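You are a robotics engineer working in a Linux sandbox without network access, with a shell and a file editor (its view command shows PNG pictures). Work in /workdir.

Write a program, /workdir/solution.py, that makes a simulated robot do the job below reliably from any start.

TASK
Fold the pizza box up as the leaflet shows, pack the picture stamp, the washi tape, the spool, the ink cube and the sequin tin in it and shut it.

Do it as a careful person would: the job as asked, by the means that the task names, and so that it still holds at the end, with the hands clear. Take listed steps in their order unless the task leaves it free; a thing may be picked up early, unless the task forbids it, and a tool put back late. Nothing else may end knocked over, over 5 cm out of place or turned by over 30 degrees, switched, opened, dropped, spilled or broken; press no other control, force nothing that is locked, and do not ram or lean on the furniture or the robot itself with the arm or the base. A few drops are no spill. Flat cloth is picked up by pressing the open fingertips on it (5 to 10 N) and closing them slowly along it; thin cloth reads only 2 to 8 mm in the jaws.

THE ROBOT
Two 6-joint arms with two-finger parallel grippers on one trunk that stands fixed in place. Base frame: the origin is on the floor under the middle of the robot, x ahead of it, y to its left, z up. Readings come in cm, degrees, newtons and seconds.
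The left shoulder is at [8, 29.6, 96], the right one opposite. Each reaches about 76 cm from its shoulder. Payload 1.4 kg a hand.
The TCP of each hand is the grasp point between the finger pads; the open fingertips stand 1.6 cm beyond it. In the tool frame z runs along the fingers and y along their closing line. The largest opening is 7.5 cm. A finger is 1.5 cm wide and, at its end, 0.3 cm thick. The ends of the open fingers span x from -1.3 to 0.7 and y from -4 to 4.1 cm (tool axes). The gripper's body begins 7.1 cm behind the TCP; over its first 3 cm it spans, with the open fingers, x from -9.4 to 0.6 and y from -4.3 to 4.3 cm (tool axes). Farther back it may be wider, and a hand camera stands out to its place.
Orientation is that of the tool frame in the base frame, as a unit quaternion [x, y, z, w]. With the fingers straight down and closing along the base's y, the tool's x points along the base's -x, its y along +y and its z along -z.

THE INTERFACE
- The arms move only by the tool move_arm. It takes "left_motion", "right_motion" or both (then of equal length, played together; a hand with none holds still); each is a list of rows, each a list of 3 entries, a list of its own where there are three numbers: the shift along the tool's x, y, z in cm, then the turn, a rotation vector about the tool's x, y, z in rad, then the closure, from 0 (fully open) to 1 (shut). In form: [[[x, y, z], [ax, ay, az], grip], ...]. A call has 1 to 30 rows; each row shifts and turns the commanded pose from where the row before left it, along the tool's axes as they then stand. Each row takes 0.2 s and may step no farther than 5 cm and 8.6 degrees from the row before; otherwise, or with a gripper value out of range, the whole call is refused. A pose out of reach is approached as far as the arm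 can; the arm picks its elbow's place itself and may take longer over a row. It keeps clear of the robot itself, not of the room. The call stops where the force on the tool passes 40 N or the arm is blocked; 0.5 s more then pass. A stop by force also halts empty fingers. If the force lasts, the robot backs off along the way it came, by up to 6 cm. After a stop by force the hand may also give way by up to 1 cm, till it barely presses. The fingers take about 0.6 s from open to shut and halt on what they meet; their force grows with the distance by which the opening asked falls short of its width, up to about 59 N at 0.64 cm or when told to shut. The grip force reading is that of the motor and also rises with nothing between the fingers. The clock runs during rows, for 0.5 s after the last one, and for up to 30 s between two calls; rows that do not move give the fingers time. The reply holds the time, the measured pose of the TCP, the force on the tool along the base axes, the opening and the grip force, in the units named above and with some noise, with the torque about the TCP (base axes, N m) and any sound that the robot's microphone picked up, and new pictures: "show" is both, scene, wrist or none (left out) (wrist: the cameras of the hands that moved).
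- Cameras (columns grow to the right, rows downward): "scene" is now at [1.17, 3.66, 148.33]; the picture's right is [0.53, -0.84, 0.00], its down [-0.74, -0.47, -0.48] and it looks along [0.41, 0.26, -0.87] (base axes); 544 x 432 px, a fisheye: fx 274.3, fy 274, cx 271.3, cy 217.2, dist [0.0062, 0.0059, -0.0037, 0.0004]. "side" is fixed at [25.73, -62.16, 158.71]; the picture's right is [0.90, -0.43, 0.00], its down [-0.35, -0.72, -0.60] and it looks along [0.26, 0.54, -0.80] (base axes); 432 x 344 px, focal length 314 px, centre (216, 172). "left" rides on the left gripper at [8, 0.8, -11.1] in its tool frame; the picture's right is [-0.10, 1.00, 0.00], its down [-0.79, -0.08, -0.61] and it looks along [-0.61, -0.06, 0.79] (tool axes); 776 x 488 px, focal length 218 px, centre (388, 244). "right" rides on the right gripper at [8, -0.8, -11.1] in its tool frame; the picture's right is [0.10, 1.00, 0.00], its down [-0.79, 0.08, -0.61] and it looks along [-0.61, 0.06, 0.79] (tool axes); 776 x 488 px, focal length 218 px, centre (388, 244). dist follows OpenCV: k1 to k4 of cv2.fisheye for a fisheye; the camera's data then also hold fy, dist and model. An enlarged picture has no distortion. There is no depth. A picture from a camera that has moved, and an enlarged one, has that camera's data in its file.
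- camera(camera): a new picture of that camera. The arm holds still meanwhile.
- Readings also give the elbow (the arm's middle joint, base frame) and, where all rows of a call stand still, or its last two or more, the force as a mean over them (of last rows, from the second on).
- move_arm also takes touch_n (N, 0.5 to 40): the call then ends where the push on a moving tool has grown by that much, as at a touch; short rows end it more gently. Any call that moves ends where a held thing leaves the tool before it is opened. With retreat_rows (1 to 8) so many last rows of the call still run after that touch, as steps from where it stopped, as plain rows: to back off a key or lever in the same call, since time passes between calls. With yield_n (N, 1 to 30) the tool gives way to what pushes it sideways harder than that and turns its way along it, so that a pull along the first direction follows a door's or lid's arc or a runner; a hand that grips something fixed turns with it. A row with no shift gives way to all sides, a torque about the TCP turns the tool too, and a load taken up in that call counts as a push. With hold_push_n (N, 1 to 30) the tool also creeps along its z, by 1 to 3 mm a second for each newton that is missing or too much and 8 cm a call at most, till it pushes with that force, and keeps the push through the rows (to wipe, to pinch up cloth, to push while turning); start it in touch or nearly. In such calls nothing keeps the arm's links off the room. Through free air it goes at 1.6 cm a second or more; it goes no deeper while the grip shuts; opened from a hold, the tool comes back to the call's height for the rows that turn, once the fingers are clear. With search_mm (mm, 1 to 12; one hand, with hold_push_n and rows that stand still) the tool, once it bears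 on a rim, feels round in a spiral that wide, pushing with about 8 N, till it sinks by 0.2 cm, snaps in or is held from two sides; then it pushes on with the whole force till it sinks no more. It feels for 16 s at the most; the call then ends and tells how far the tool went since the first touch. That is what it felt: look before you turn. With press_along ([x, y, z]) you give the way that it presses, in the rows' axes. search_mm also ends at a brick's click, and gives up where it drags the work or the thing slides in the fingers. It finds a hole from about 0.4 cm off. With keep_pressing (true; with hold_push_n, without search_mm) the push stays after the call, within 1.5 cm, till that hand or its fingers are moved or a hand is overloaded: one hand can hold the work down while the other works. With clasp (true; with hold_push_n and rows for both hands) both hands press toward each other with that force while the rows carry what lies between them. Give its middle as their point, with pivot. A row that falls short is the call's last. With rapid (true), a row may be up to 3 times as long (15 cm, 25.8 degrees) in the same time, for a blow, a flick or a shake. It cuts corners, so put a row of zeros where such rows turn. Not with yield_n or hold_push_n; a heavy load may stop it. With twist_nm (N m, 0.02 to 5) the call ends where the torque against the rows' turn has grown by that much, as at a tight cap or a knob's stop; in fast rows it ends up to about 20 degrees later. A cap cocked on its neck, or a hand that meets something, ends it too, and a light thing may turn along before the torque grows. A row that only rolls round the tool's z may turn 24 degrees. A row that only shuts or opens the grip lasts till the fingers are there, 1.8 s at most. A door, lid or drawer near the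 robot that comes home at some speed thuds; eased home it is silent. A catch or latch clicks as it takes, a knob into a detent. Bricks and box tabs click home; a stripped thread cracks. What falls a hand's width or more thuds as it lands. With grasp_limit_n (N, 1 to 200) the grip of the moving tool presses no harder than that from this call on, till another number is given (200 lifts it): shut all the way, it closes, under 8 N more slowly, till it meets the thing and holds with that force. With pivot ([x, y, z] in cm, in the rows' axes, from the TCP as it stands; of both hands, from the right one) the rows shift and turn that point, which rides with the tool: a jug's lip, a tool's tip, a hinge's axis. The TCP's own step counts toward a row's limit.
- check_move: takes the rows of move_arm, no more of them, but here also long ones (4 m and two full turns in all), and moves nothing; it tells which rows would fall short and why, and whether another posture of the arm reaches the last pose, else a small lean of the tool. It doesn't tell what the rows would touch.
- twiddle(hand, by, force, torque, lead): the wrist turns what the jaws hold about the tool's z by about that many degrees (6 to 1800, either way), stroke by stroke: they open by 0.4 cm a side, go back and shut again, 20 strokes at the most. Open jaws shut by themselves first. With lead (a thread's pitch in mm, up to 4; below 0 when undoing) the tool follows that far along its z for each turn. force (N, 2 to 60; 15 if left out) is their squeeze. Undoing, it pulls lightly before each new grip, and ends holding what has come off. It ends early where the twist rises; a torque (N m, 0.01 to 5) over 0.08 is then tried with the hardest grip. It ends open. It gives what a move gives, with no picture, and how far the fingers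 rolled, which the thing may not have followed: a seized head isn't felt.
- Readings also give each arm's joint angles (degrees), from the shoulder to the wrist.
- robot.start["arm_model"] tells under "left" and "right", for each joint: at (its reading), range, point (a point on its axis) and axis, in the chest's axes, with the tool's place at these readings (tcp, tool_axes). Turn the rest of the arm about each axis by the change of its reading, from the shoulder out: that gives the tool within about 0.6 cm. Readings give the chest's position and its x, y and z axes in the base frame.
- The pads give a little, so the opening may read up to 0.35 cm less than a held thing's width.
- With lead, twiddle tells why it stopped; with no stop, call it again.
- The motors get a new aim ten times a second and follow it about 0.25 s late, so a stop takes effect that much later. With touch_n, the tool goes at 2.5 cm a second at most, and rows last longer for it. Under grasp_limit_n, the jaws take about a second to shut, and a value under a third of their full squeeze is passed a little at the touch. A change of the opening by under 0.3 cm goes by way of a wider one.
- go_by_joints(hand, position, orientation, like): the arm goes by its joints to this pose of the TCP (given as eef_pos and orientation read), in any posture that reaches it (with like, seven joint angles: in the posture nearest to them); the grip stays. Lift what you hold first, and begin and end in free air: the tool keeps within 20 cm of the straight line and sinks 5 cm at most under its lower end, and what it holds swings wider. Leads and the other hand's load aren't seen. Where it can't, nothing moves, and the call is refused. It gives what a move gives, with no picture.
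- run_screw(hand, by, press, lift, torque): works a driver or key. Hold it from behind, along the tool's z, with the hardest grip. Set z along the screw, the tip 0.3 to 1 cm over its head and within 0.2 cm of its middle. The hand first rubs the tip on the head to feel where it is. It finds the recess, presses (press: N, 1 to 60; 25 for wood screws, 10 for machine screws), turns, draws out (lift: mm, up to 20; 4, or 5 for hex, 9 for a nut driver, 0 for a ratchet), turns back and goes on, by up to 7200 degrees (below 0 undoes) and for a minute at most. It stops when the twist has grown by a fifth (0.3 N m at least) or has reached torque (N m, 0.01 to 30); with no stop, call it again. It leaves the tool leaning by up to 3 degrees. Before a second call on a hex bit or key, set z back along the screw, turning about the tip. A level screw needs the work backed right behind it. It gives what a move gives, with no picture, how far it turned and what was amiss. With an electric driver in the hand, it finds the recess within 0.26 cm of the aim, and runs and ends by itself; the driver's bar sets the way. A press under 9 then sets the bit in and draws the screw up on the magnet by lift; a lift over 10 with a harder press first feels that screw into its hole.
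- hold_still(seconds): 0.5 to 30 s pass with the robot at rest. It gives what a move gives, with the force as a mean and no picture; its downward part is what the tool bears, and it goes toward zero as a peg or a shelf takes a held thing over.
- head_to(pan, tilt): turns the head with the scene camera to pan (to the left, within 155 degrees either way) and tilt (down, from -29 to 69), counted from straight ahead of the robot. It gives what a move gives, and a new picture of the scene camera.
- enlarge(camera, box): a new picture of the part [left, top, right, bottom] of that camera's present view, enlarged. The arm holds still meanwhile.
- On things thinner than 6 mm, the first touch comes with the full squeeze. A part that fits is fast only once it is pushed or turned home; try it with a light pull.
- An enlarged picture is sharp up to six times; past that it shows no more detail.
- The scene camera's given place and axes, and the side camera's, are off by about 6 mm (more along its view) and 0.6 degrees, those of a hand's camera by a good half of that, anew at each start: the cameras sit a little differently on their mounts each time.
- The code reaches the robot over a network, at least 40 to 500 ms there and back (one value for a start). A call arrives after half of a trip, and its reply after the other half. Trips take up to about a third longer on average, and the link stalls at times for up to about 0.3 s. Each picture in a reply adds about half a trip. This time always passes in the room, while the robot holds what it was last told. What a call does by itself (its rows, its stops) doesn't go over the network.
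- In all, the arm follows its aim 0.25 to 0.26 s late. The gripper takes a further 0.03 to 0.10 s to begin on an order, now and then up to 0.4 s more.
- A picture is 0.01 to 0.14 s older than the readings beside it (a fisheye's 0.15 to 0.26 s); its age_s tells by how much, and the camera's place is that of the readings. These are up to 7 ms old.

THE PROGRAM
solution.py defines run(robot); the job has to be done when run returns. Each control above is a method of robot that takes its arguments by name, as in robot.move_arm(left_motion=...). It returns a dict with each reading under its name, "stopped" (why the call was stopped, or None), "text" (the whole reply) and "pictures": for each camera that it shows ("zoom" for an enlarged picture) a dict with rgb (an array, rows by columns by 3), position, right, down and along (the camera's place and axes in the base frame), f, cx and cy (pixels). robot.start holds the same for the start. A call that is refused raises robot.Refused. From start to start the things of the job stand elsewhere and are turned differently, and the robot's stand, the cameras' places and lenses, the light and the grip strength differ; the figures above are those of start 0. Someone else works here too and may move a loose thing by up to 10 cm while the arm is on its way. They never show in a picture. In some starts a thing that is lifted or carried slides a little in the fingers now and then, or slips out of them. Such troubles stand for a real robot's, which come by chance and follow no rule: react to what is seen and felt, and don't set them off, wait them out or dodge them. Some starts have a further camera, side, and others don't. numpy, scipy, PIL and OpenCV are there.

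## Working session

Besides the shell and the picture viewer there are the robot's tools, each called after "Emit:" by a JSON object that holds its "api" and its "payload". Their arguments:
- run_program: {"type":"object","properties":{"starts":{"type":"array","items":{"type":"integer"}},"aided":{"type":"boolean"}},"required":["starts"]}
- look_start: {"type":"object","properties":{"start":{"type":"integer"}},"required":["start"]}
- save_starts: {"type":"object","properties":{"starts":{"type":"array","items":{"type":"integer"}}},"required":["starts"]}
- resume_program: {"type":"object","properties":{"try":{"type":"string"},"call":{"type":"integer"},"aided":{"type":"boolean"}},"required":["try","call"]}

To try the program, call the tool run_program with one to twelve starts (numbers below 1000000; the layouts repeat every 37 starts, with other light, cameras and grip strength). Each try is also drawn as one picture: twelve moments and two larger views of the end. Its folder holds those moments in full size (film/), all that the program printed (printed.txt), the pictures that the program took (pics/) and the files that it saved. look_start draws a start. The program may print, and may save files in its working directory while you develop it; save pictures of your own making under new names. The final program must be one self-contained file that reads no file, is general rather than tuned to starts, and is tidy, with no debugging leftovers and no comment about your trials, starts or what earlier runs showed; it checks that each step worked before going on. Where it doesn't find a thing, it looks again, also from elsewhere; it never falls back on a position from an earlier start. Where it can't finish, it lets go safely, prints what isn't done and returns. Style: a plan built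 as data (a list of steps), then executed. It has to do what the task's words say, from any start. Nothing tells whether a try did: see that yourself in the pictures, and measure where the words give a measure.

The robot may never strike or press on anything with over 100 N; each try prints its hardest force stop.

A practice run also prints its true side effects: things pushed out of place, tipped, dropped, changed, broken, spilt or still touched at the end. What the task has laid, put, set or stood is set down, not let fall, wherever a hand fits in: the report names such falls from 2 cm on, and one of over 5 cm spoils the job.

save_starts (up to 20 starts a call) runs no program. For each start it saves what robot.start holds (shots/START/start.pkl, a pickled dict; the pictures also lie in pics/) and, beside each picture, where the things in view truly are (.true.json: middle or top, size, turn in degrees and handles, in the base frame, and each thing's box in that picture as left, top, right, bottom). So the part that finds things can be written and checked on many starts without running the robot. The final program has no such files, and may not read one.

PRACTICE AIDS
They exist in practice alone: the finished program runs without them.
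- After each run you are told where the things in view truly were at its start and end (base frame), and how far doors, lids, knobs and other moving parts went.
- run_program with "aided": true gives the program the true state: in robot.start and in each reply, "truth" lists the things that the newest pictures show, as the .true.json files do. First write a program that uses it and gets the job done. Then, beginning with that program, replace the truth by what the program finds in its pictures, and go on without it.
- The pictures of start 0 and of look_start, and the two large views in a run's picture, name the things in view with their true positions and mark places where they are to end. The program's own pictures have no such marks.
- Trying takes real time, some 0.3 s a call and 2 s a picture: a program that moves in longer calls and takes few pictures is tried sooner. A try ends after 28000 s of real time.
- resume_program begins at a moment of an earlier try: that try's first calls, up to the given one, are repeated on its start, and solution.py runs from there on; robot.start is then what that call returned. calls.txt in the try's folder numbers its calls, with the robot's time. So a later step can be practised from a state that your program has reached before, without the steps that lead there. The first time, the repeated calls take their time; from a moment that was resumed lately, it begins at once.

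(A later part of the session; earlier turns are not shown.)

```bash
cd /workdir && cat src/h_lid.py
```

```text
# The lid.


def swung(box, swing):
    """The box with its lid swung up from the table by this angle, shared out as the two creases take it."""
    lid = np.interp(swing, (12, 50, 100, 190), (0, 10, 10, 100))
    return box.but({"back": swing - lid, "lid": lid})


def swing_of(box):
    return box["back"] + box["lid"]


class LiftLid(Task):
    """Lifts the lid and the back wall off the table by a wing, which pivots between the fingertips."""

    name = "back wall"
    HIGHEST = 54

    def done(self, job):
        return swing_of(job.box) > 8

    def grip(self, box, key, swing, z=0.0, width=0.0):
        hand, flip, pitch = key
        tip = swung(box, swing).point(7.69 if hand == "right" else -7.69, 25, 2.6, "lid")
        return tip + Z * z, Pinch(box, f"{hand} wing", 0, flip, pitch, 0).upright, width

    def ways(self, box):
        ways, now = [], swing_of(box)
        for key in product(("right", "left"), (1, -1), (0, 12, 25, 35)):
            poses = [self.grip(box, key, now, 6, WIDEST), *(self.grip(box, key, s) for s in (now, 30, self.HIGHEST))]
            if not clashes(raised_edges(swung(box, self.HIGHEST), f"{key[0]} wing"), poses[-1]):
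                ways.append(Way(key, poses, 0.1 * key[2]))
        return steadied(ways, clamps(box, (0, 22, 36)))

    def attempt(self, job, arm, key):
        box, body, now, rest = job.box, job.body, swing_of(job.box), 20
        body.move(arm, self.grip(box, key, now, 4, 3), self.grip(box, key, now, 0, 3), grasp_limit_n=200)
        body.move(arm, *[self.grip(box, key, now)] * 8, grasp_limit_n=9)
        body.move(arm, *(self.grip(box, key, swing) for swing in np.linspace(now, self.HIGHEST, 7)), pace=0.8)
        body.wait(8)
        body.move(arm, *(self.grip(box, key, swing) for swing in np.linspace(self.HIGHEST, rest, 6)), pace=1)
        body.move(arm, *[self.grip(box, key, rest, 0, 2.5)] * 4, self.grip(box, key, rest, 6, 2.5))
        job.expect({"back": rest - 4, "lid": 0})


class ShutLid(Task):
    """Slips the fingers under the lid's end and swings it over, while the other hand holds the front wall.

    Then one finger keeps the lid down and the other backs the box, and the hand at the front tucks the flap in.
    """

    name = "lid"

    def done(self, job):
        return swing_of(job.box) > 168 and job.box["flap"] > 80

    @staticmethod
    def reaching(box, pinch):
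        """The poses that bring the fingers behind the lid, wherever it rests."""
        if swing_of(box) > 55:
            x, z = pinch.place(box.point(0, 26.5, 0, "lid"))
            return [pinch.middle(x + gap, z + gap, -42, 0) for gap in (5, 2, 0.5)]
        x, z = pinch.place(box.point(0, 30.07, 0, "lid"))
        return [pinch.middle(*at, -42, 0) for at in ((x + 2.5, z + 6), (x + 2, max(0.3, z - 6)), (x - 1.5, max(0.3, z - 6)))]

    @staticmethod
    def behind(box, pinch, swing):
        """The pose that has pushed the lid this far."""
        if swing < 62:
            x, z = pinch.place(swung(box, swing).point(0, 30.07, 0, "lid"))
            return pinch.middle(x - 3.5 * cos(62) + 0.3, z - 3.5 * sin(62), -42, 0)
        return pinch.middle(*pinch.place(swung(box, swing).point(0, 26.5, -0.2, "lid")), -42, 0)

    @staticmethod
    def rise(swing):
        """How far above the hinge the rear hand's finger meets the lid."""
        return -5.8 * sin(swing) / cos(swing)

    @staticmethod
    def backing(pinch, rise, gap=-0.6):
        """The pose with one fingertip on the lid and the other behind the back wall."""
        return pinch.outer(CARD / 2 + gap, 0.5 + rise, -37)

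    @staticmethod
    def tucking(box, pinch, swing, flap, gap=0.0):
        x, z = pinch.place(swung(box, swing).but({"flap": flap}).point(0, 32.5, -0.3 - gap, "flap"))
        return pinch.middle(x, z, -35, 0)

    @staticmethod
    def stopping(pinch):
        return pinch.outer(0.15, 4.1, -45, 2.3)

    @staticmethod
    def watching(pinch):
        return pinch.middle(7, 12, -35, WIDEST)

    def ways(self, box):
        def poses(pinch):
            return [*self.reaching(box, pinch)[:2], *(self.behind(box, pinch, swing) for swing in (60, 90)),
                    *(self.backing(pinch, rise) for rise in (11, 0))]

        rests = []
        for rest in clamps(box, (0, 22, 36)):
            if rest.key[:2] == ("front", 0):
                pinch = Pinch(box, *rest.key)
                rests.append(rest._replace(poses=[*rest.poses, self.stopping(pinch), self.watching(pinch),
                                                  self.tucking(box, pinch, 171, 105)]))
        return steadied(pinch_ways(box, "back", (0,), poses, NAMES), rests, 5)

    def attempt(self, job, arm, key):
        helper, rest = job.other(arm), job.resting[1]
        try:
            self.tuck(job, arm, helper, rest, *self.swing_over(job, arm, key, helper, rest))
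        except Stopped:
            job.expect({"back": 20, "lid": 0}, 3, 6)
        tip, turn = arm.pose()
        away = Pinch(job.box, "back", *key).out
        job.body.move(arm, *((tip + up * Z + out * away, turn, WIDEST) for up, out in ((1.5, 1), (5, 13))), pace=1)
        job.body.move(helper, self.watching(Pinch(job.box, *rest)), pace=1)
        job.expect({"back": 55, "lid": 55})
        job.expect({"back": 88, "lid": 90, "flap": 90})

    @staticmethod
    def confirm(job, helper, swing, **others):
        """The lid's swing as the front hand sees it."""
        job.expect({"back": 88, "lid": swing - 88, **others})
        if not job.look(helper, views=[None]) or abs(swing_of(job.box) - swing) > 16:
            raise Stopped
        return swing_of(job.box)

    def swing_over(self, job, arm, key, helper, rest):
        """Brings the lid down to ajar. Tells the rear hand's crease and rise."""
        box, move = job.box, job.body.move
        back, front = Pinch(box, "back", *key), Pinch(box, *rest)
        swings = np.linspace(swing_of(box) + 5, max(90, swing_of(box)), 9)
        move(arm, *self.reaching(box, back)[1:], *(self.behind(box, back, swing) for swing in swings), pace=0.9)
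        job.resting = None
        move(helper, *(front.outer(0.15, *pose) for pose in ((3.2, 0, 1.3), (3.6, -4, 3.4), (4.1, -32, 3.4))),
             self.stopping(front), pace=0.4)
        move(arm, *(self.backing(back, *at) for at in ((11, 0.5), (6, 1.4), (3.6, 1.4), (3.4, 0.5))), pace=0.6)
        rise = 3.4 + 0.85 * (self.rise(150) - self.rise(self.confirm(job, helper, 143)))
        move(arm, self.backing(back, rise, 0.5), self.backing(back, rise, -1), pace=0.4)
        return back, rise

    def tuck(self, job, arm, helper, rest, back, rise):
        """Pushes the flap in till its edge is seen to clear the front wall, and draws it down behind that."""
        body, front = job.body, Pinch(job.box, *rest)
        body.move(helper, front.outer(4.5, 4.5, -45, 2.3), front.middle(4.5, 10, -35, 0))
        swing = self.confirm(job, helper, 155)
        box, front, sunk = job.box, Pinch(job.box, *rest), self.rise(swing) - rise
        body.move(helper, self.tucking(box, front, swing, box["flap"], 2))
        body.move(helper, *(self.tucking(box, front, swing, flap) for flap in np.linspace(box["flap"], 106, 5)), pace=0.5)
        tip, turn, _ = self.tucking(box, front, 159, 110)
        body.move_both({arm: [self.backing(back, self.rise(157) - sunk)], helper: [(tip, turn, 0)]}, pace=0.4)
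        for _ in range(5):
            self.confirm(job, helper, 160, flap=98)
            x, z = Pinch(job.box, *rest).place(job.box.point(0, 34.25, 0, "flap"))
            if x < -1.1:
                break
            tip = tip - front.out * min(1, 0.9 * (x + 1.5)) + Z * np.clip(6 - z, -1, 1)
            body.move(helper, (tip, turn, 0), pace=0.3)
        else:
            raise Stopped
        tip = tip - Z * (z - 4)
        body.move_both({arm: [self.backing(back, self.rise(167) - sunk)], helper: [(tip, turn, 0)]}, pace=0.4)
        for rise in self.rise(168) - sunk - np.arange(0, 1.5, 0.25):
            if not body.move(arm, self.backing(back, rise)) or arm.force[2] > 8:
                break
        tip = tip + 2.5 * front.out + 0.3 * Z
        body.move_both({arm: [self.backing(back, rise - 0.3)], helper: [(tip, turn, 0)]}, pace=0.5)
        body.move(helper, front.middle(2, 9, -35, 0))
        self.confirm(job, helper, 172, flap=95)
        if job.box["flap"] < 80:
            raise Stopped
        body.move(helper, front.middle(-2.8, 9.5, -35, 0), *[front.middle(-2.8, 5.1, -35, 0)] * 8 * PAUSE, pace=0.7)

    def check(self, job, arm, way):
        job.look(job.other(arm))


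class PressRidge(Task):
    """Presses on the front wall, so that its tabs end at the bottom of their slots."""

    name = "front wall"

    def __init__(self):
        self.pressed = False

    def done(self, job):
        if swing_of(job.box) < 155:
            raise Trouble("the lid has sprung open again")
        return self.pressed

    @staticmethod
    def over(box, key, z):
        yaw, lean = key
        return box.point(0, -8.4, z + 0.4 * sin(lean)), hand_turn(box["yaw"] + yaw, lean, box["yaw"] + yaw), WIDEST

    def ways(self, box):
        return [Way(key, [self.over(box, key, z) for z in (12, 5, 0.8)], 0.2 * key[1]) for key in product((90, -90), (0, 12))]

    def attempt(self, job, arm, key):
        box, body = job.box, job.body
        body.move(arm, self.over(box, key, 8), self.over(box, key, 5.9), pace=1)
        body.bear_down(arm, [self.over(box, key, z) for z in np.arange(5.7, 3.3, -0.3)], -20 * Z)
        body.wait(10)
        body.move(arm, self.over(box, key, 7), pace=0.5)
        self.pressed = True
```

```bash
cd /workdir && for s in 9 14 19 34 35 5; do echo == $s; sed -n '/done: pack/,$p' runs/098_start$s/out.txt | cut -c1-130 | head -40; done
```

```text
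== 9
done: pack the goods
 L106 c1069/868 t2113 l m0.9 Rside 92 top 89!=82 Lfear 96!=90
 L107 c1072/870 t2122 r m0.8 top 89!=82 inner 91!=98 Lfear 96!=90
 L108 c1080/877 t2150 r m0.9 back 15 top 89!=81 inner 91!=99 Lfear 96!=90
done: raise the back wall
 L109 c1082/878 t2157 r m0.9 y -8 top 89!=81 inner 91!=99 Lfear 96!=90
 L110 c1087/882 t2179 l m0.7 back 91 lid 61 top 89!=78 inner 91!=101 Lfear 97!=90
 L111 c1090/884 t2202 l m0.9 y -7 top 89!=78 inner 91!=101
 L112 c1094/887 t2221 l m0.9 lid 70 flap 89 top 89!=78 inner 91!=101 Rfear 84!=90
 L113 c1096/888 t2227 l m0.9 flap 105 top 89!=78 inner 91!=101
 L114 c1101/892 t2243 l m0.7 back 78 lid 81 flap 111 flap 111!=62 back 78!=85 top 89!=78 lid 81!=73 inner 91!=102 Rfear 83!=90
 L115 c1106/896 t2274 l m0.9 back 46 lid 46 flap 84 top 89!=78 inner 91!=102 flap 84!=64 Lfear 97!=90
 L116 c1108/897 t2286 l m0.9 top 89!=78 inner 91!=102 Lfear 96!=90
 L117 c1111/899 t2292 r m0.8 back 50 top 89!=78 inner 91!=102 Lfear 96!=90 flap 84!=64
 L118 c1115/902 t2306 l m0.7 back 76 lid 60 Lside 91 top 89!=77 inner 91!=102 Rfear 84!=90 Lfear 96!=90 Lbear 91!=98
 L119 c1118/904 t2329 l m0.8 y -6 back 100 back 100!=90 flap 82!=62 lid 58!=68 top 89!=77 inner 91!=102
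 L120 c1122/907 t2344 l m0.9 back 92 lid 67 flap 100 top 89!=77 inner 91!=102
 L121 c1124/908 t2356 l m0.9 flap 104 top 89!=77 inner 91!=102
 L122 c1129/912 t2372 l m0.7 yaw 199 flap 80 flap 80!=42 top 89!=77 inner 91!=102
 L123 c1132/914 t2389 l m0.9 back 44 lid 49 lid 49!=43 top 89!=77 back 44!=50 inner 91!=102 Lfear 96!=90
 L124 c1134/915 t2404 l m0.9 top 89!=77 inner 91!=102 Lfear 96!=90
 L125 c1137/917 t2410 r m0.8 back 48 top 89!=78 inner 91!=102 Lfear 96!=90 flap 81!=51
 L126 c1141/920 t2424 l m0.8 y -5 back 86 lid 34 Rbear 94 top 89!=77 lid 34!=58 inner 91!=102 Lfear 96!=90 Rfear 84!=90 back 86!=7
 L127 c1144/922 t2452 l m0.9 yaw 202 back 50 lid 45 flap 82!=51 top 89!=77 inner 91!=102 Lfear 96!=90
 L128 c1146/923 t2467 l m0.9 top 89!=77 inner 91!=102 Lfear 96!=90 flap 82!=51
 L129 c1149/925 t2473 r m0.8 top 89!=78 inner 91!=103 Lfear 96!=90 flap 81!=51
 L130 c1153/928 t2487 l m0.8 back 89 lid 32 Rwing 89 top 89!=76 lid 32!=58 inner 91!=103 Rfear 84!=91 back 89!=71
 L131 c1156/930 t2514 l m0.9 x 44 back 49 lid 47 flap 81!=52 top 89!=76 inner 91!=103 Lfear 96!=90
stopped, as the lid did not come right in 4 attempts; not done: shut the lid, press the tabs home
== 14
done: pack the goods
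 L91 c767/640 t1542 l m1.0 inner 92 top 87!=80 inner 92!=99
 L92 c770/642 t1549 r m1.0 top 87!=80 inner 92!=100
 L93 c778/649 t1575 r m1.0 back 14 top 87!=80 inner 92!=100
done: raise the back wall
 L94 c781/651 t1582 l m0.9 top 87!=80 inner 92!=99
 L95 c784/653 t1589 r m0.8 top 87!=81 inner 93!=100
 L96 c789/657 t1611 l m0.8 back 91 lid 56 Rfear 83!=90
 L97 c792/659 t1641 l m0.9 y -1 back 95
 L98 c796/662 t1652 l m0.9 lid 63 flap 107
 L99 c806/671 t1667 l m0.9 y 0 back 91 lid 83 flap 99 flap 99!=92 Rfear 83!=90
 L100 c811/675 t1698 l m1.0 back 50 lid 58 flap 91 Lfear 83!=90 Rfear 83!=90
  !! 681 stopped in row 23 (right hand): the force on the tool passed []
 L103 c820/681 t1731 l m0.9 y 1 back 69 Rside 92 Lfear 83!=90 Rfear 84!=90 Rwing 93!=86
 L104 c823/683 t1753 l m1.0 back 54 flap 88 Lfear 83!=90 Rfear 83!=90 Rwing 92!=85
 L105 c826/685 t1766 l m0.9 Lfear 84!=90
 L106 c830/688 t1773 r m1.0 Lfear 84!=90
  !! 691 stopped in row 23 (right hand): the force on the tool passed []
 L107 c834/691 t1787 l m0.8 y 3 back 71 Lfear 83!=90 Rfear 84!=90 Rwing 94!=84
  !! 692 stopped in row 23 (right hand): the force on the tool passed []
 L108 c837/693 t1811 l m0.9 Rwing 92!=84
 L109 c840/695 t1829 l m0.9 y 4 back 54 Lfear 83!=90 Rfear 83!=90 Rwing 92!=84
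 L110 c843/697 t1845 l m0.9 flap 92 Rside 88 Lfear 83!=90
 L111 c847/700 t1851 r m0.9 Lfear 83!=90
  !! 703 stopped in row 23 (right hand): the force on the tool passed []
 L112 c851/703 t1865 l m0.9 back 67 Rbear 95 Rwing 83 Lwing 90 Lfear 84!=90 Rfear 83!=90
 L113 c854/705 t1885 l m0.9 y 5 back 53 Rfear 83!=90 Lfear 83!=90
stopped, as the lid did not come right in 4 attempts; not done: shut the lid, press the tabs home
== 19
done: pack the goods
 L81 c741/621 t1404 r m0.9 Rfear 97!=90
 L83 c752/630 t1437 l m0.9 back 11 lid 4
done: raise the back wall
shift right ('left side', 0, 1, 0, 0) [ 44. -13. 398.] [ 48. -13. 378.]
 L84 c756/633 t1448 r m0.9 Rfear 97!=90
 L85 c762/638 t1458 r m0.9 x 48 y -13 yaw 378 Rwing 91 Rfear 97!=90
 L86 c765/640 t1464 l m0.9 Rfear 96!=90
 L87 c770/644 t1484 r m0.9 back 93 lid 50 Lfear 83!=90 Rfear 96!=90
 L88 c773/646 t1496 r m0.8 lid 60
 L89 c777/649 t1511 r m0.9 back 88 lid 75 flap 76 Lfear 81 Lfear 81!=90
 L90 c779/650 t1516 r m0.9 flap 87 Lfear 81!=90
 L91 c781/651 t1521 r m0.9 flap 97 Lfear 81!=90
 L92 c783/652 t1525 r m0.9 Lfear 80!=90
 L93 c785/653 t1535 r m0.9 Rfear 97!=90
 L94 c789/656 t1546 r m0.9 x 47 y -9 back 42 lid 51 flap 88 lid 51!=44 flap 88!=62
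 L95 c791/657 t1564 r m0.9 flap 92 Rfear 96!=90 Lfear 81!=90 flap 92!=62
 L96 c794/659 t1570 l m0.8 Lfear 81!=90 Rfear 96!=90 flap 92!=62
 L97 c798/662 t1584 r m0.8 y -11 back 72 flap 88 Rwing 88 Lfear 82!=90 flap 88!=61
 L98 c801/664 t1611 r m1.0 back 51 lid 48 flap 84 Lwing 84 flap 84!=61 Rfear 96!=90 Lfear 81!=90
 L99 c803/665 t1623 r m0.9 lid 45 Lfear 82!=90 Rfear 96!=90 flap 83!=61
 L100 c806/667 t1629 l m0.8 Lfear 82!=90 Rfear 96!=90 flap 83!=61
 L101 c810/670 t1642 r m0.9 back 69 lid 57 Lbear 95 Lfear 82!=90 flap 82!=61
 L102 c813/672 t1656 r m0.9 back 50 lid 48 Rwing 85 flap 84!=61 Lfear 82!=90 Rfear 96!=90
 L103 c815/673 t1669 r m0.9 Lfear 84 Rfear 96!=90 flap 83!=61
 L104 c818/675 t1675 l m0.8 Rfear 96!=90 flap 82!=61
 L105 c822/678 t1688 r m0.9 x 48 y -12 back 70 lid 56 Rfear 96!=90 flap 85!=61
 L106 c825/680 t1701 r m1.0 back 50 lid 48 flap 85!=61 Rfear 96!=90
stopped, as the lid did not come right in 4 attempts; not done: shut the lid, press the tabs home
== 34
done: pack the goods
 L112 c1034/859 t2012 l m0.9 Rfear 84 Lfear 98!=90
 L113 c1037/861 t2020 r m0.9 flap 91 Lfear 97!=90
 L114 c1045/868 t2046 r m0.9 back 13 Lfear 97!=90
done: raise the back wall
 L115 c1047/869 t2053 r m0.8 Lfear 97!=90
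 L116 c1052/873 t2073 l m0.8 back 89 lid 49 top 90!=83 Lfear 98!=90 Rfear 83!=90
 L117 c1055/875 t2097 l m0.9 y -15 lid 63 top 90!=83
 L118 c1059/878 t2106 l m0.9 back 93 flap 105 top 90!=83 Lfear 97!=90
 L119 c1065/883 t2116 l m0.9 lid 77 top 90!=83 Rfear 83!=90
 L120 c1070/887 t2138 l m1.0 back 50 lid 54 flap 93 top 90!=83 Lfear 97!=90 Rfear 83!=90
 L121 c1072/888 t2149 l m0.9 Lwing 92 top 90!=83 Lfear 97!=90
 L122 c1075/890 t2155 r m0.9 Rwing 98 Lfear 97!=90
  !! 893 stopped in row 23 (right hand): the force on the tool passed []
 L123 c1079/893 t2168 l m0.6 y -14 back 97 lid 49 flap 91!=118 lid 49!=118 Rfear 83!=90 Lfear 97!=90 Rwing 100!=112 Lwing 92!=110
  !! 894 stopped in row 7 (right hand): the force on the tool passed  []
 L124 c1082/895 t2202 l m0.6 back 86 lid 56 flap 92!=115 lid 56!=119 Rwing 99!=111 Lwing 92!=110 Rbear 92!=138 Lbear 89!=140
  !! 898 stopped in row 6 (right hand): the force on the tool passed  []
 L125 c1086/898 t2234 l m0.7 back 78 flap 103 flap 103!=118 lid 56!=120 Rwing 99!=110 Lwing 92!=109 Rbear 92!=142 Lbear 89!=144
 L126 c1089/900 t2255 l m1.0 back 9 lid 61 flap 95 Rfear 83!=90 Lfear 97!=90
 L127 c1091/901 t2269 l m0.9 Lfear 96!=90
 L128 c1094/903 t2273 r m0.9 Lfear 96!=90
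 L129 c1098/906 t2288 l m0.5 x 39 y -28 yaw 160 back 97 lid 81 Rfear 84!=90 Lfear 96!=90 lid 81!=127
 L130 c1101/908 t2324 l m0.9 x 37 y -36 yaw 191 back 63 lid 92 lid 92!=121 Rfear 84!=90 Lfear 96!=90
shift right ('right side', 0, 1, 0, 0) [ 37. -36. 191.] [ 39. -21. 191.]
 L131 c1105/911 t2364 r m0.6 Rbear 93!=104 top 92!=86 flap 98!=113 lid 94!=86
 L132 c1112/917 t2382 l m0.6 x 40 y -21 top 92!=86 Lfear 97!=90
 L133 c1115/919 t2391 r m0.4 top 92!=86 Lfear 97!=90 lid 94!=73
 L134 c1119/922 t2402 r m0.8 lid 95 top 92!=85 Lfear 97!=90 Lbear 92!=103 Rbear 93!=103
):
  File "solution.py", line 2303, in run
    try: main(Counted(robot))
         ~~~~^^^^^^^^^^^^^^^^
  File "solution.py", line 2315, in main
    def main(robot): _run(robot)
                     ~~~~^^^^^^^
  File "solution.py", line 2216, in run
    job.work(tasks, [task for _, later in plan[finished + 1:finished + 2] for task in later])
    ~~~~~~~~^^^^^^^^^^^^^^^^^^^^^^^^^^^^^^^^^^^^^^^^^^^^^^^^^^^^^^^^^^^^^^^^^^^^^^^^^^^^^^^^^
  File "solution.py", line 2155, in work
== 35
done: pack the goods
 L90 c744/621 t1483 l m0.9 Rfear 82!=90
 L91 c747/623 t1490 r m0.8 Rfear 82!=90
 L92 c755/630 t1517 r m0.9 back 15 flap 66 Rfear 82!=90
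done: raise the back wall
 L93 c757/631 t1525 r m0.9 Rfear 82!=90
stopped, as the lid cannot be reached; not done: shut the lid, press the tabs home
== 5
done: pack the goods
 L95 c808/680 t1724 l m0.9 top 88!=80 inner 92!=99
 L96 c811/682 t1732 r m0.7 top 88!=80 inner 92!=100
 L97 c819/689 t1760 r m0.8 back 14 top 88!=79 inner 92!=101
done: raise the back wall
shift left ('right side', 0, 1, 0, 0) [ 49.   7. 150.] [ 51.   4. 170.]
 L98 c823/692 t1786 l m0.9 top 88!=79 inner 92!=100
 L99 c829/697 t1798 l m0.9 x 51 y 4 yaw 169 top 88!=79 inner 92!=100
 L100 c832/699 t1805 r m1.0 Rwing 92 top 88!=79 inner 92!=102
 L101 c837/703 t1827 l m0.9 back 92 lid 50 top 87!=79 inner 92!=100
 L102 c840/705 t1841 l m0.9 y 6 lid 59 top 87!=79 inner 92!=100
 L103 c844/708 t1856 l m0.9 back 87 lid 74 flap 85 top 87!=79 inner 92!=100 Rfear 83!=90
 L104 c846/709 t1862 l m0.9 flap 99 top 87!=79 inner 92!=100
 L105 c853/715 t1874 l m0.9 lid 89 top 87!=79 flap 99!=90 inner 92!=100 Rfear 83!=90
 L106 c858/719 t1896 l m0.9 flap 91 top 87!=79 inner 92!=100 Rfear 82!=90
done: shut the lid
 L107 c861/721 t1908 l m1.0 top 87!=79 inner 92!=100 Rfear 82!=90
 L108 c868/727 t1929 l m1.0 back 90 Rside 92 Rfear 82 Rfear 82!=90
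done: press the tabs home
```

```bash
cd /workdir && cat bx.py t24.py; python3 bx.py 098_start14 655 676 back lid flap 'right wing' 'left wing'; python3 bx.py 098_start34 873 888 back lid flap 'right wing' 'left wing'; python3 t24.py 098_start14 098_start34 098_start9 098_start19 | cut -c1-200
```

```text
# RUN FROM TO : both tips in true box frame, box pose
from dev import *
import sys
run,a,b=sys.argv[1:4];L=pickle.load(open(f'runs/{run}/log.pkl','rb'));D=pickle.load(open(f'runs/{run}/data.pkl','rb'))
exec(open('src/x_dbg.py').read())
def f(v,k=1): return ','.join(f'{x:.{k}f}' for x in v)
B=None;print(D[0]['room']['near'])
for i,(r,c) in list(enumerate(L))[:int(b)]:
    K={t['name']:t for t in r.get('truth',[])};B=K.get('pizza box',B)
    if i<int(a): continue
    A={TN.get(k,k):t.get('now') for t in K.values() for k in [t['name'].replace('pizza box','').strip()]}
    out=[]
    for n in ('left','right'):
        if i>int(a) and np.allclose(c[n][0],L[i-1][1][n][0]) and c[n][2]==L[i-1][1][n][2] or c[n][0][2]>95: continue
        d=([d for d in D if d['call']<=i and d['arm']==n] or [dict(error=D[0]['both'][n])])[-1];e=d['error']
        T=Rotation.from_quat(r[n+'_orientation']).as_matrix();t=r[n+'_eef_pos']+T@TIP
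        out+=[n[0],f((t+e[:3]-(*B['centre'][:2],74))@spin(Z*B['yaw'])),'F',f(r[n+'_contact_force']@spin(Z*B['yaw']),0),f"w{r[n+'_width']:.1f}/{r[n+'_grasp_force']:.0f}"]
    print(i,*out,'|',f([*B['centre'],B['yaw'],B['tilt']]) if 'pizza box' in K else '',*[A.get(k) for k in sys.argv[4:]],'!'*bool(r['stopped']))
from dev import *
import sys
for run in sys.argv[1:]:
    L=pickle.load(open(f'runs/{run}/log.pkl','rb'));last={};print(run,[l.split()[1] for l in open(f'runs/{run}/out.txt') if ' back ' in l and l[1]=='L'][:3])
    for i,(r,c) in enumerate(L):
        K={t['name']:t for t in r.get('truth',[])};B=K.get('pizza box');o=[]
        for g in GOODS:
            if B and g.name in K:
                p=((np.array(K[g.name]['centre'])-B['centre'])@spin(Z*B['yaw']));d=p[:2]-g.slot
                if abs(d).max()<4 and p[2]<2 and np.linalg.norm(d-last.get(g.name,99))>.35: o.append(g.name[:5]+' %+.1f,%+.1f'%tuple(d));last[g.name]=d
        if o: print('  ',i,'tilt',B['tilt'],*o)
24.5
655 l -0.3,-8.5,5.3 F -7,0,-2 w2.3/0 r -0.1,9.3,18.0 F 2,2,-0 w0.0/12 | 45.7,-2.4,74.1,168.0,0.0 None 8.1 91.5 90.0 94.2 
656 r -0.1,5.8,6.8 F 3,3,2 w7.5/0 | 45.7,-2.3,74.1,168.0,0.0 90.5 56.5 91.5 None None 
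657 r -0.1,5.2,6.1 F 4,6,4 w7.5/1 | 45.9,-2.0,74.1,168.0,0.0 90.5 65.0 91.7 None None 
658 l -0.2,-12.5,10.2 F -3,0,-1 w0.0/43 | 46.0,-1.4,74.1,168.0,0.0 90.5 62.9 91.6 None 94.2 
659 l -0.2,-9.5,11.3 F 1,-0,-3 w0.0/43 | 46.0,-1.4,74.1,168.0,0.0 90.5 62.9 91.6 None 94.2 
660 l -0.1,-7.1,10.3 F -4,-1,1 w0.0/43 | 46.0,-1.4,74.1,168.0,0.0 90.4 63.2 103.6 None 94.2 
661 l -0.1,-7.3,8.8 F -1,-0,1 w0.0/42 r -0.2,5.4,5.9 F 2,1,3 w7.5/0 | 46.0,-1.4,74.1,168.0,0.0 89.9 65.5 106.8 None None 
662 l -0.0,-7.4,5.0 F -2,0,1 w0.0/43 r -0.1,5.4,5.1 F 3,1,3 w7.5/0 | 46.0,-1.4,74.1,168.0,0.0 90.1 71.7 105.3 None None 
663 r -0.1,5.3,5.1 F 4,3,5 w7.5/1 | 46.0,-1.4,74.1,168.0,0.0 90.3 71.5 105.5 None None 
664 r -0.0,5.3,5.0 F -3,0,6 w7.5/2 | 46.0,-1.4,74.1,168.0,0.0 90.5 71.4 105.7 None None 
665 r -0.0,5.3,4.9 F -0,3,8 w7.5/1 | 46.0,-1.3,74.1,168.0,0.0 90.5 71.5 106.6 None None 
666 r 0.0,5.4,4.8 F -5,3,8 w7.5/2 | 46.1,-1.1,74.1,168.0,0.0 90.5 72.1 107.9 None None 
667 r -0.0,5.4,4.5 F 2,4,6 w7.5/1 | 46.1,-1.1,74.1,168.0,0.0 90.5 75.3 112.5 None None 
668 r -0.1,5.5,4.2 F -1,1,4 w7.5/1 | 46.1,-1.0,74.1,168.0,0.0 90.4 None 115.4 None None 
669 l -0.1,-8.6,5.5 F -7,1,-0 w0.0/42 r -0.1,5.8,3.6 F -1,-1,2 w7.5/0 | 46.1,-0.6,74.1,168.0,0.0 87.2 87.5 91.8 None None 
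670 l -0.1,-9.9,9.3 F 1,0,-3 w0.0/42 | 46.1,-0.6,74.1,168.0,0.0 87.2 87.6 91.7 None None 
671 l -0.2,-5.3,5.5 F 1,-1,1 w0.0/42 | 46.1,-0.6,74.1,168.0,0.0 87.5 92.1 91.7 None None 
672 | 46.1,-0.6,74.1,168.0,0.0 87.6 92.2 91.7 None None 
673 r -0.2,19.1,8.5 F -1,0,-1 w7.5/0 | 46.1,-0.6,74.1,168.0,0.0 None 92.2 91.7 89.9 94.1 
674 l -0.2,-15.9,12.2 F 6,1,-0 w7.5/0 | 46.1,-0.6,74.1,168.0,0.0 50.5 55.7 None None None 
675 l -0.2,-9.2,7.7 F 11,-3,-1 w3.4/0 | 46.1,-0.6,74.1,168.0,0.0 50.5 55.7 None None None 
19.5
873 l -0.1,-7.6,5.8 F -1,-0,-0 w2.4/0 r -0.6,6.1,5.1 F -1,5,1 w7.5/0 | 32.8,-15.6,74.1,-168.0,0.0 90.5 64.1 93.5 None None 
874 l 0.2,-12.5,10.2 F 0,-1,-2 w0.0/37 | 32.8,-15.4,74.1,-169.0,0.0 90.5 63.5 93.2 94.8 None 
875 l -0.1,-9.2,10.9 F 3,-4,1 w0.0/35 | 32.7,-15.3,74.1,-169.0,0.0 90.5 63.5 93.2 94.8 None 
876 l -0.2,-7.1,9.8 F 2,-3,1 w0.0/36 | 32.7,-15.3,74.1,-169.0,0.0 90.5 63.5 98.1 None None 
877 l -0.3,-7.0,8.6 F 1,-0,3 w0.0/36 r -0.6,6.4,5.0 F 1,-2,2 w7.5/0 | 32.7,-15.3,74.1,-169.0,0.0 90.5 64.3 104.4 None None 
878 l -0.2,-7.2,5.1 F 2,-4,0 w0.0/36 r -0.6,6.3,4.0 F -1,-1,3 w7.5/1 | 32.7,-15.3,74.1,-169.0,0.0 90.5 72.2 105.1 None None 
879 r -0.6,6.2,3.9 F 2,0,6 w7.5/2 | 32.7,-15.3,74.1,-169.0,0.0 90.5 72.2 105.4 None None 
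880 r -0.6,6.1,3.9 F 1,3,8 w7.5/1 | 32.8,-15.3,74.1,-169.0,0.0 90.5 72.3 105.7 None None 
881 l -0.2,-9.0,5.2 F -1,3,-2 w0.0/36 r -0.6,6.4,3.4 F -0,-0,3 w7.5/0 | 32.7,-14.9,74.1,-169.0,0.0 90.2 76.8 96.6 None None 
882 l -0.1,-10.2,9.1 F -1,2,-4 w0.0/35 | 32.7,-14.9,74.1,-169.0,0.0 90.2 76.8 96.6 None None 
883 l -0.2,-5.6,5.5 F 0,-0,2 w0.0/36 | 32.7,-15.0,74.1,-169.0,0.0 90.2 88.9 92.9 None None 
884 | 32.7,-15.0,74.1,-169.0,0.0 90.2 88.9 92.9 None None 
885 r -0.7,19.3,8.2 F 3,-3,1 w7.5/0 | 32.7,-15.0,74.1,-169.0,0.0 None 89.0 92.9 94.8 90.4 
886 l -0.4,-15.9,12.2 F 5,-3,-1 w7.5/0 | 32.7,-15.0,74.1,-169.0,0.0 49.7 53.2 None 94.8 90.4 
887 l -0.2,-9.2,7.7 F -2,1,2 w3.4/0 | 32.7,-15.0,74.1,-169.0,0.0 49.7 53.2 None None None 
098_start14 ['c778/649', 'c789/657', 'c792/659']
   581 tilt 0 ink c -0.0,-0.6
   592 tilt 0 ink c -0.1,+0.1
   604 tilt 0 spool +0.3,-0.2
   614 tilt 0 washi +0.0,-1.1
   625 tilt 0 sequi -0.1,-0.6
   636 tilt 0 pictu -0.1,-0.2
   655 tilt 0 ink c -0.2,-0.6 spool +0.2,-0.9 washi +0.0,-1.5 sequi -0.2,-1.2
   691 tilt 0 ink c -0.1,-1.0 spool +0.3,-1.2 washi +0.0,-2.1 pictu -0.0,-0.8
   702 tilt 0 sequi -0.1,-1.6
   704 tilt 0 ink c -0.2,-1.3
098_start34 ['c1045/868', 'c1052/873', 'c1059/878']
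   717 tilt 0 ink c -0.0,-1.1
   730 tilt 0 ink c +0.0,+0.7
   741 tilt 0 spool -0.1,+0.7
   775 tilt 0 washi +0.3,+0.8
   786 tilt 0 sequi -0.0,+0.5
   854 tilt 0 pictu +0.1,-0.5
   871 tilt 0 ink c +0.2,+0.3
   873 tilt 0 spool -0.1,+0.3
   883 tilt 0 sequi -0.1,+0.1
   892 tilt 0 ink c +0.4,-1.0 spool +0.1,-2.0 washi -0.8,-3.0 pictu +0.3,-1.8
   893 tilt 0 sequi -0.1,-0.4
   905 tilt 0 sequi -0.2,-2.0 pictu +0.4,-2.4
   908 tilt 0 spool +0.4,-1.7
   912 tilt 0 washi -0.5,-2.8
098_start9 ['c1080/877', 'c1087/882', 'c1101/892']
   695 tilt 0 ink c +0.1,+0.9
   738 tilt 0 spool +0.3,+2.0
   749 tilt 0 spool +0.3,+1.0
   760 tilt 0 washi +0.2,+0.3
   761 tilt 0 spool +0.3,+1.7
   763 tilt 37 ink c -3.0,+1.1 spool -3.0,+1.6
   765 tilt 0 ink c -3.4,+0.9
   850 tilt 0 sequi +0.1,+0.2
   864 tilt 0 pictu -0.0,+0.0
   880 tilt 0 sequi +0.1,-0.1
   895 tilt 0 sequi +0.0,-0.5
   920 tilt 0 washi -0.1,-0.8
   929 tilt 0 ink c -3.5,+0.5 spool -3.1,+1.2
098_start19 ['c752/630', 'c770/644', 'c777/649']
   556 tilt 0 washi +0.2,+0.6
   577 tilt 0 ink c +0.1,+0.6
   588 tilt 0 spool +0.1,+0.8
   599 tilt 0 sequi +0.2,+0.0
   616 tilt 0 pictu +0.3,+0.4
   642 tilt 0 ink c -0.1,+0.2 spool -0.0,+0.4 washi +0.1,+0.2 sequi +0.1,-0.4
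   648 tilt 0 ink c -0.0,-0.1
   655 tilt 0 spool +0.1,+0.1 sequi +0.1,-0.9
   658 tilt 1 washi +0.1,+0.5
   661 tilt 0 washi -0.0,-0.4
   662 tilt 0 spool +0.1,-0.8 washi -0.2,-1.7 pictu +0.3,-0.5
   670 tilt 0 ink c -0.0,-0.7 spool +0.1,-1.2 washi -0.2,-2.1 pictu +0.3,-0.8
   677 tilt 0 sequi +0.1,-1.2
```

```bash
cd /workdir && cat src/g_pack.py; sed -n 1,75p src/b_model.py
```

```text
# Packing.


def rim(good, foot, yaw):
    """Points around the top of a thing."""
    length, width, height = good.size
    ways = np.array([toward(angle) for angle in range(0, 360, 15)])
    if good.symmetry:
        ways /= abs(ways).max(1, keepdims=True)
    return foot + (ways * (length / 2, width / 2, 0)) @ spin(-Z * yaw) + height * Z


class Pack(Task):
    """Picks a thing up from above, carries it over the wall and sets it down at its place in the box."""

    attempts = 7

    def __init__(self, good):
        self.good, self.name = good, good.name
        self.job, self.shy = None, 0.0

    def prepare(self, job):
        self.job = job
        self.seek()

    def done(self, job):
        return self.name in job.packed

    def spot(self, pic, near, reach):
        found = find_good(pic, self.good, near, reach, self.job.ground)
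        if found:
            self.job.goods[self.name] = found
        return found

    def seek(self):
        """Finds the thing with the head camera: where it was, on the board, in the box or between the two."""
        job = self.job
        board, box = vec(*job.room.board[:2], TABLE), job.box.point(0, 0)
        for near in (*job.goods.get(self.name, ())[:1], board, box, (board + box) / 2):
            if self.spot(job.close_up(near), near, 22):
                return
        arm = job.body.left
        for near in (board, box):
            job.go(arm, arm.pointing(near))
            if self.spot(job.picture(arm), near, 22):
                return
        raise Trouble(f"the {self.name} is not to be seen")

    def width(self, yaw):
        return self.good.size[yaw % 180 == 90]

    @staticmethod
    def grip(foot, yaw, lean, width, rise=0.0):
        tip = foot + toward(yaw) * (sin(lean) - 0.5) + Z * (0.35 + 0.6 * sin(lean) + rise)
        return tip, hand_turn(yaw, lean, yaw), width

    def pick_turn(self, arm, key):
        """The hand's best yaw and lean to take the thing so that it can be set down in a way; None if there are none."""
        job = self.job
        foot, lies = job.goods[self.name]
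        others = [rim(good, *job.goods[good.name]) for good in GOODS if good is not self.good]
        points, options = np.vstack([raised_edges(job.box), *others]), []
        for yaw, tilt in product(lies + key[0] - 90 + np.arange(0, 360, min(180, self.good.symmetry) or 15), (0, 6, 12)):
            poses = [self.grip(foot, yaw, min(43, key[1] + tilt), self.width(key[0]) + 1.5, rise) for rise in (0, 7.5)]
            margin = min(map(arm.margin, poses))
            if margin > 0:
                cost = 0.05 * abs(wrap(yaw - arm.bearing(foot))) + 0.7 * tilt + 2 * clashes(points, poses[0])
                options.append((min(margin, 8) - cost, yaw, min(43, key[1] + tilt)))
        return max(options)[1:] if options else None

    def neighbours(self):
        """The rims of the things that are packed already, for a box at the origin."""
        return [rim(good, vec(*self.job.packed[good.name], TABLE + CARD), 90) for good in GOODS
                if good.name in self.job.packed]

    def slot(self):
        """The thing's place in the box, moved a little where a neighbour has come to lie too near."""
        def merit(slot):
            own = rim(self.good, vec(*slot, 0), 90)[:, None, :2]
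            gaps = [np.linalg.norm(own - other[:, :2], axis=-1).min() for other in self.neighbours()]
            return min([1.0, *gaps]) - 0.3 * np.linalg.norm(slot - self.good.slot)
        return max((self.good.slot + vec(0, shift) for shift in np.linspace(-0.6, 0.6, 7)), key=merit)

    def ways(self, box):
        points, slot, ways = np.vstack([raised_edges(box), *self.neighbours()]), box.point(*self.slot(), CARD), []
        for key in product(range(0, 360, 90 if self.good.symmetry else 30), (5, 18, 26, 32)):
            poses = [self.grip(slot, *key, self.width(key[0]) + 0.9, rise) for rise in (8, 4, 0)]
            if not any(clashes(points, pose) for pose in poses):
                arms = [arm.name for arm in self.job.body.arms if self.pick_turn(arm, key)]
                ways.append(Way(key, poses, 0.2 * abs(key[1] - 18) + 3 * abs(cos(key[0])), None, arms))
        return ways

    def approach(self, job, arm, way, rest):
        job.park(job.other(arm))

    def pick(self, arm, key):
        """Follows the thing until it lies still under the hand, and lifts it. Tells where and how it was taken."""
        job, move = self.job, self.job.body.move
        for _ in range(5):
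            foot, turn = job.goods[self.name][0], self.pick_turn(arm, key)
            if not turn:
                return None
            job.go(arm, self.grip(foot, *turn, WIDEST, 7))
            if not self.spot(job.picture(arm), foot, 14):
                self.seek()
            elif np.linalg.norm(job.goods[self.name][0] - foot) < 1.5 and self.pick_turn(arm, key):
                break
        else:
            return None
        (foot, lies), (yaw, lean) = job.goods[self.name], turn
        if self.good.symmetry:
            yaw += (lies - yaw + 45) % 90 - 45
        taken = foot + self.shy * Z, yaw, lean
        opening = self.width(key[0]) + (1.2 if job.in_box(foot) else 2.4)
        down = self.lower(arm, taken, opening)
        if down:
            move(arm, *[self.grip(*taken, 0)] * 8, grasp_limit_n=16)
        held = down and self.holds(arm, key)
        move(arm, *(self.grip(*taken, 0 if held else opening, rise) for rise in ((0, 0, 0, 7.5) if down else [7.5])), pace=1.5)
        return taken if held and self.holds(arm, key) else None

    def holds(self, arm, key):
        return abs(arm.width - self.width(key[0]) + 0.1) < 0.5

    def lower(self, arm, where, width):
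        """Brings the fingertips down to a foot. Tells whether they got there, or have come to rest on something."""
        down = self.job.body.move(arm, *(self.grip(*where, width, rise) for rise in (4, 1, 0.4, 0, 0, 0)), pace=1)
        if down and arm.tip[2] < arm.command[0][2] + 0.6:
            return True
        self.shy = min(0.6, self.shy + 0.2)
        return False

    def set_down(self, arm, where, anyhow=False):
        self.job.go(arm, self.grip(*where, 0, 7))
        opening = arm.width + 1
        if not (self.lower(arm, where, 0) or anyhow):
            raise Blocked(f"the {self.name} cannot be set down at its place")
        self.job.body.move(arm, *[self.grip(*where, opening)] * 5, self.grip(*where, opening, 8), pace=1.2)

    def attempt(self, job, arm, key):
        def at_slot():
            return job.box.point(*self.slot(), CARD + self.shy), job.box["yaw"] + key[0], key[1]

        taken = self.pick(arm, key)
        if not taken:
            return
        try:
            job.go(arm, self.grip(*at_slot(), 0, 8))
            job.expect({}, 0.5, 1)
            job.look(arm)
            if self.holds(arm, key):
                self.set_down(arm, at_slot())
                job.goods[self.name] = (job.box.point(*self.slot(), CARD), job.box["yaw"] + 90)
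        except Trouble:
            self.set_down(arm, taken, anyhow=True)
            raise

    def fits(self, place):
        """Whether the thing leaves room for the wings, the flap, the back wall and the things that are still to come."""
        half = vec(*self.good.size[1::-1]) / 2
        slots = [vec(*good.slot) for good in GOODS if good is not self.good and good.name not in self.job.packed]
        return ((place - half > (-6.5, -6.7)).all() and (place + half < (6.5, 7.9)).all()
                and all(np.linalg.norm(place - slot) > min(5.7, np.linalg.norm(slot - self.good.slot)) - 0.7 for slot in slots))

    def check(self, job, arm, way):
        for aside in (0, 50, -50):
            job.go(arm, arm.pointing(job.goods[self.name][0], aside))
            if job.in_box(job.goods[self.name][0]):
                job.look(arm)
            if self.spot(job.picture(arm), job.goods[self.name][0], 10):
                break
        else:
            self.seek()
        place = job.box.local(job.goods[self.name][0])[:2]
        if self.fits(place) or np.linalg.norm(place - self.slot()) < 0.5:
            job.packed[self.name] = place
        if len(job.packed) == len(GOODS):
            job.room.goods_height = 1.3
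# The box. In its own frame the origin is under the middle of the floor and y points to the lid.


def mirrored(half):
    return half + [(-x, y) for x, y in reversed(half)]


def cut_blank():
    """Each panel as name: (parent, a point of its crease, direction away from it, outline)."""
    panels = {
        "floor": (None, (0, 0), (0, 1), mirrored([(8.15, -8.65), (8.15, 8.67)])),
        "front": ("floor", (0, -8.65), (0, -1), mirrored([(8.22, -13.78), (8.22, -8.65)])),
        "top": ("front", (0, -13.78), (0, -1), mirrored([(7.85, -14.44), (7.85, -13.78)])),
        "inner": ("top", (0, -14.44), (0, -1), mirrored([(7.55, -19.35), (7.85, -14.44)])),
        "back": ("floor", (0, 8.67), (0, 1), mirrored([(8.17, 8.67), (8.17, 13.78)])),
        "lid": ("back", (0, 13.78), (0, 1), mirrored([(7.69, 13.78), (7.69, 30.07)])),
        "flap": ("lid", (0, 30.07), (0, 1), mirrored([(7.15, 30.07), (6.0, 34.25)])),
    }
    right = {
        "side": ("floor", (8.15, 0), (1, 0), [(8.15, -8.31), (13.28, -8.31), (13.28, 8.31), (8.15, 8.31)]),
        "front ear": ("side", (10.8, -8.31), (0, -1),
                      [(8.55, -14.25), (12.12, -14.25), (13.08, -12.4), (13.08, -8.31), (8.55, -8.31)]),
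        "back ear": ("side", (10.8, 8.31), (0, 1),
                     [(8.55, 8.31), (13.08, 8.31), (13.08, 12.25), (12.12, 14.15), (8.55, 14.15)]),
        "wing": ("lid", (7.69, 23.4), (1, 0),
                 [(7.69, 14.45), (8.5, 14.65), (9.5, 15.35), (10.6, 16.6), (11.97, 19.1), (11.97, 27.75),
                  (7.69, 29.3)]),
    }
    for prefix, s in (("right ", 1), ("left ", -1)):
        for name, (parent, at, out, outline) in right.items():
            panels[prefix + name] = (prefix + parent if parent in right else parent, (s * at[0], at[1]),
                                     (s * out[0], out[1]), [(s * x, y) for x, y in outline[::s]])
    return {name: (parent, vec(*at, CARD / 2), vec(*out, 0), np.array(outline))
            for name, (parent, at, out, outline) in panels.items()}


PANELS = cut_blank()
TAB = 0.3
NAMES = list(PANELS)
CREASES = NAMES[1:]
MIDDLES = np.array([(*outline.mean(0), CARD / 2) for *_, outline in PANELS.values()])


def hanging_on(creases):
    """The numbers of the panels that move with any of these creases."""
    found = []
    for name in NAMES:
        if name in creases or PANELS[name][0] in found:
            found.append(name)
    return [NAMES.index(name) for name in found]


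def inside(outline, xy, margin=0.0):
    along = unit(np.roll(outline, -1, 0) - outline)
    outward = np.c_[along[:, 1], -along[:, 0]]
    return (xy @ outward.T - (outline * outward).sum(1) < margin).all(-1)


def edge_marks():
    """Points along all edges: place, outward direction, panel, and the panel beyond it or -1."""
    marks = []
    for i, name in enumerate(NAMES):
        outline = PANELS[name][3]
        edges = list(zip(outline, np.roll(outline, -1, 0)))
        if name == "floor":
            for x in (-6.35, 2.7):
                slot = np.array([(x, -8.28), (x, -7.78), (x + 3.65, -7.78), (x + 3.65, -8.28)])
                edges += list(zip(slot, np.roll(slot, -1, 0)))
        for a, b in edges:
            count = max(1, int(np.linalg.norm(b - a) / 0.6))
            out = unit(vec(b[1] - a[1], a[0] - b[0]))
            for t in (np.arange(count) + 0.5) / count:
                p = a + t * (b - a)
                if name == "inner" and out[1] < -0.9 and 2.9 < abs(p[0]) < 6.2:
                    p += TAB * out
```

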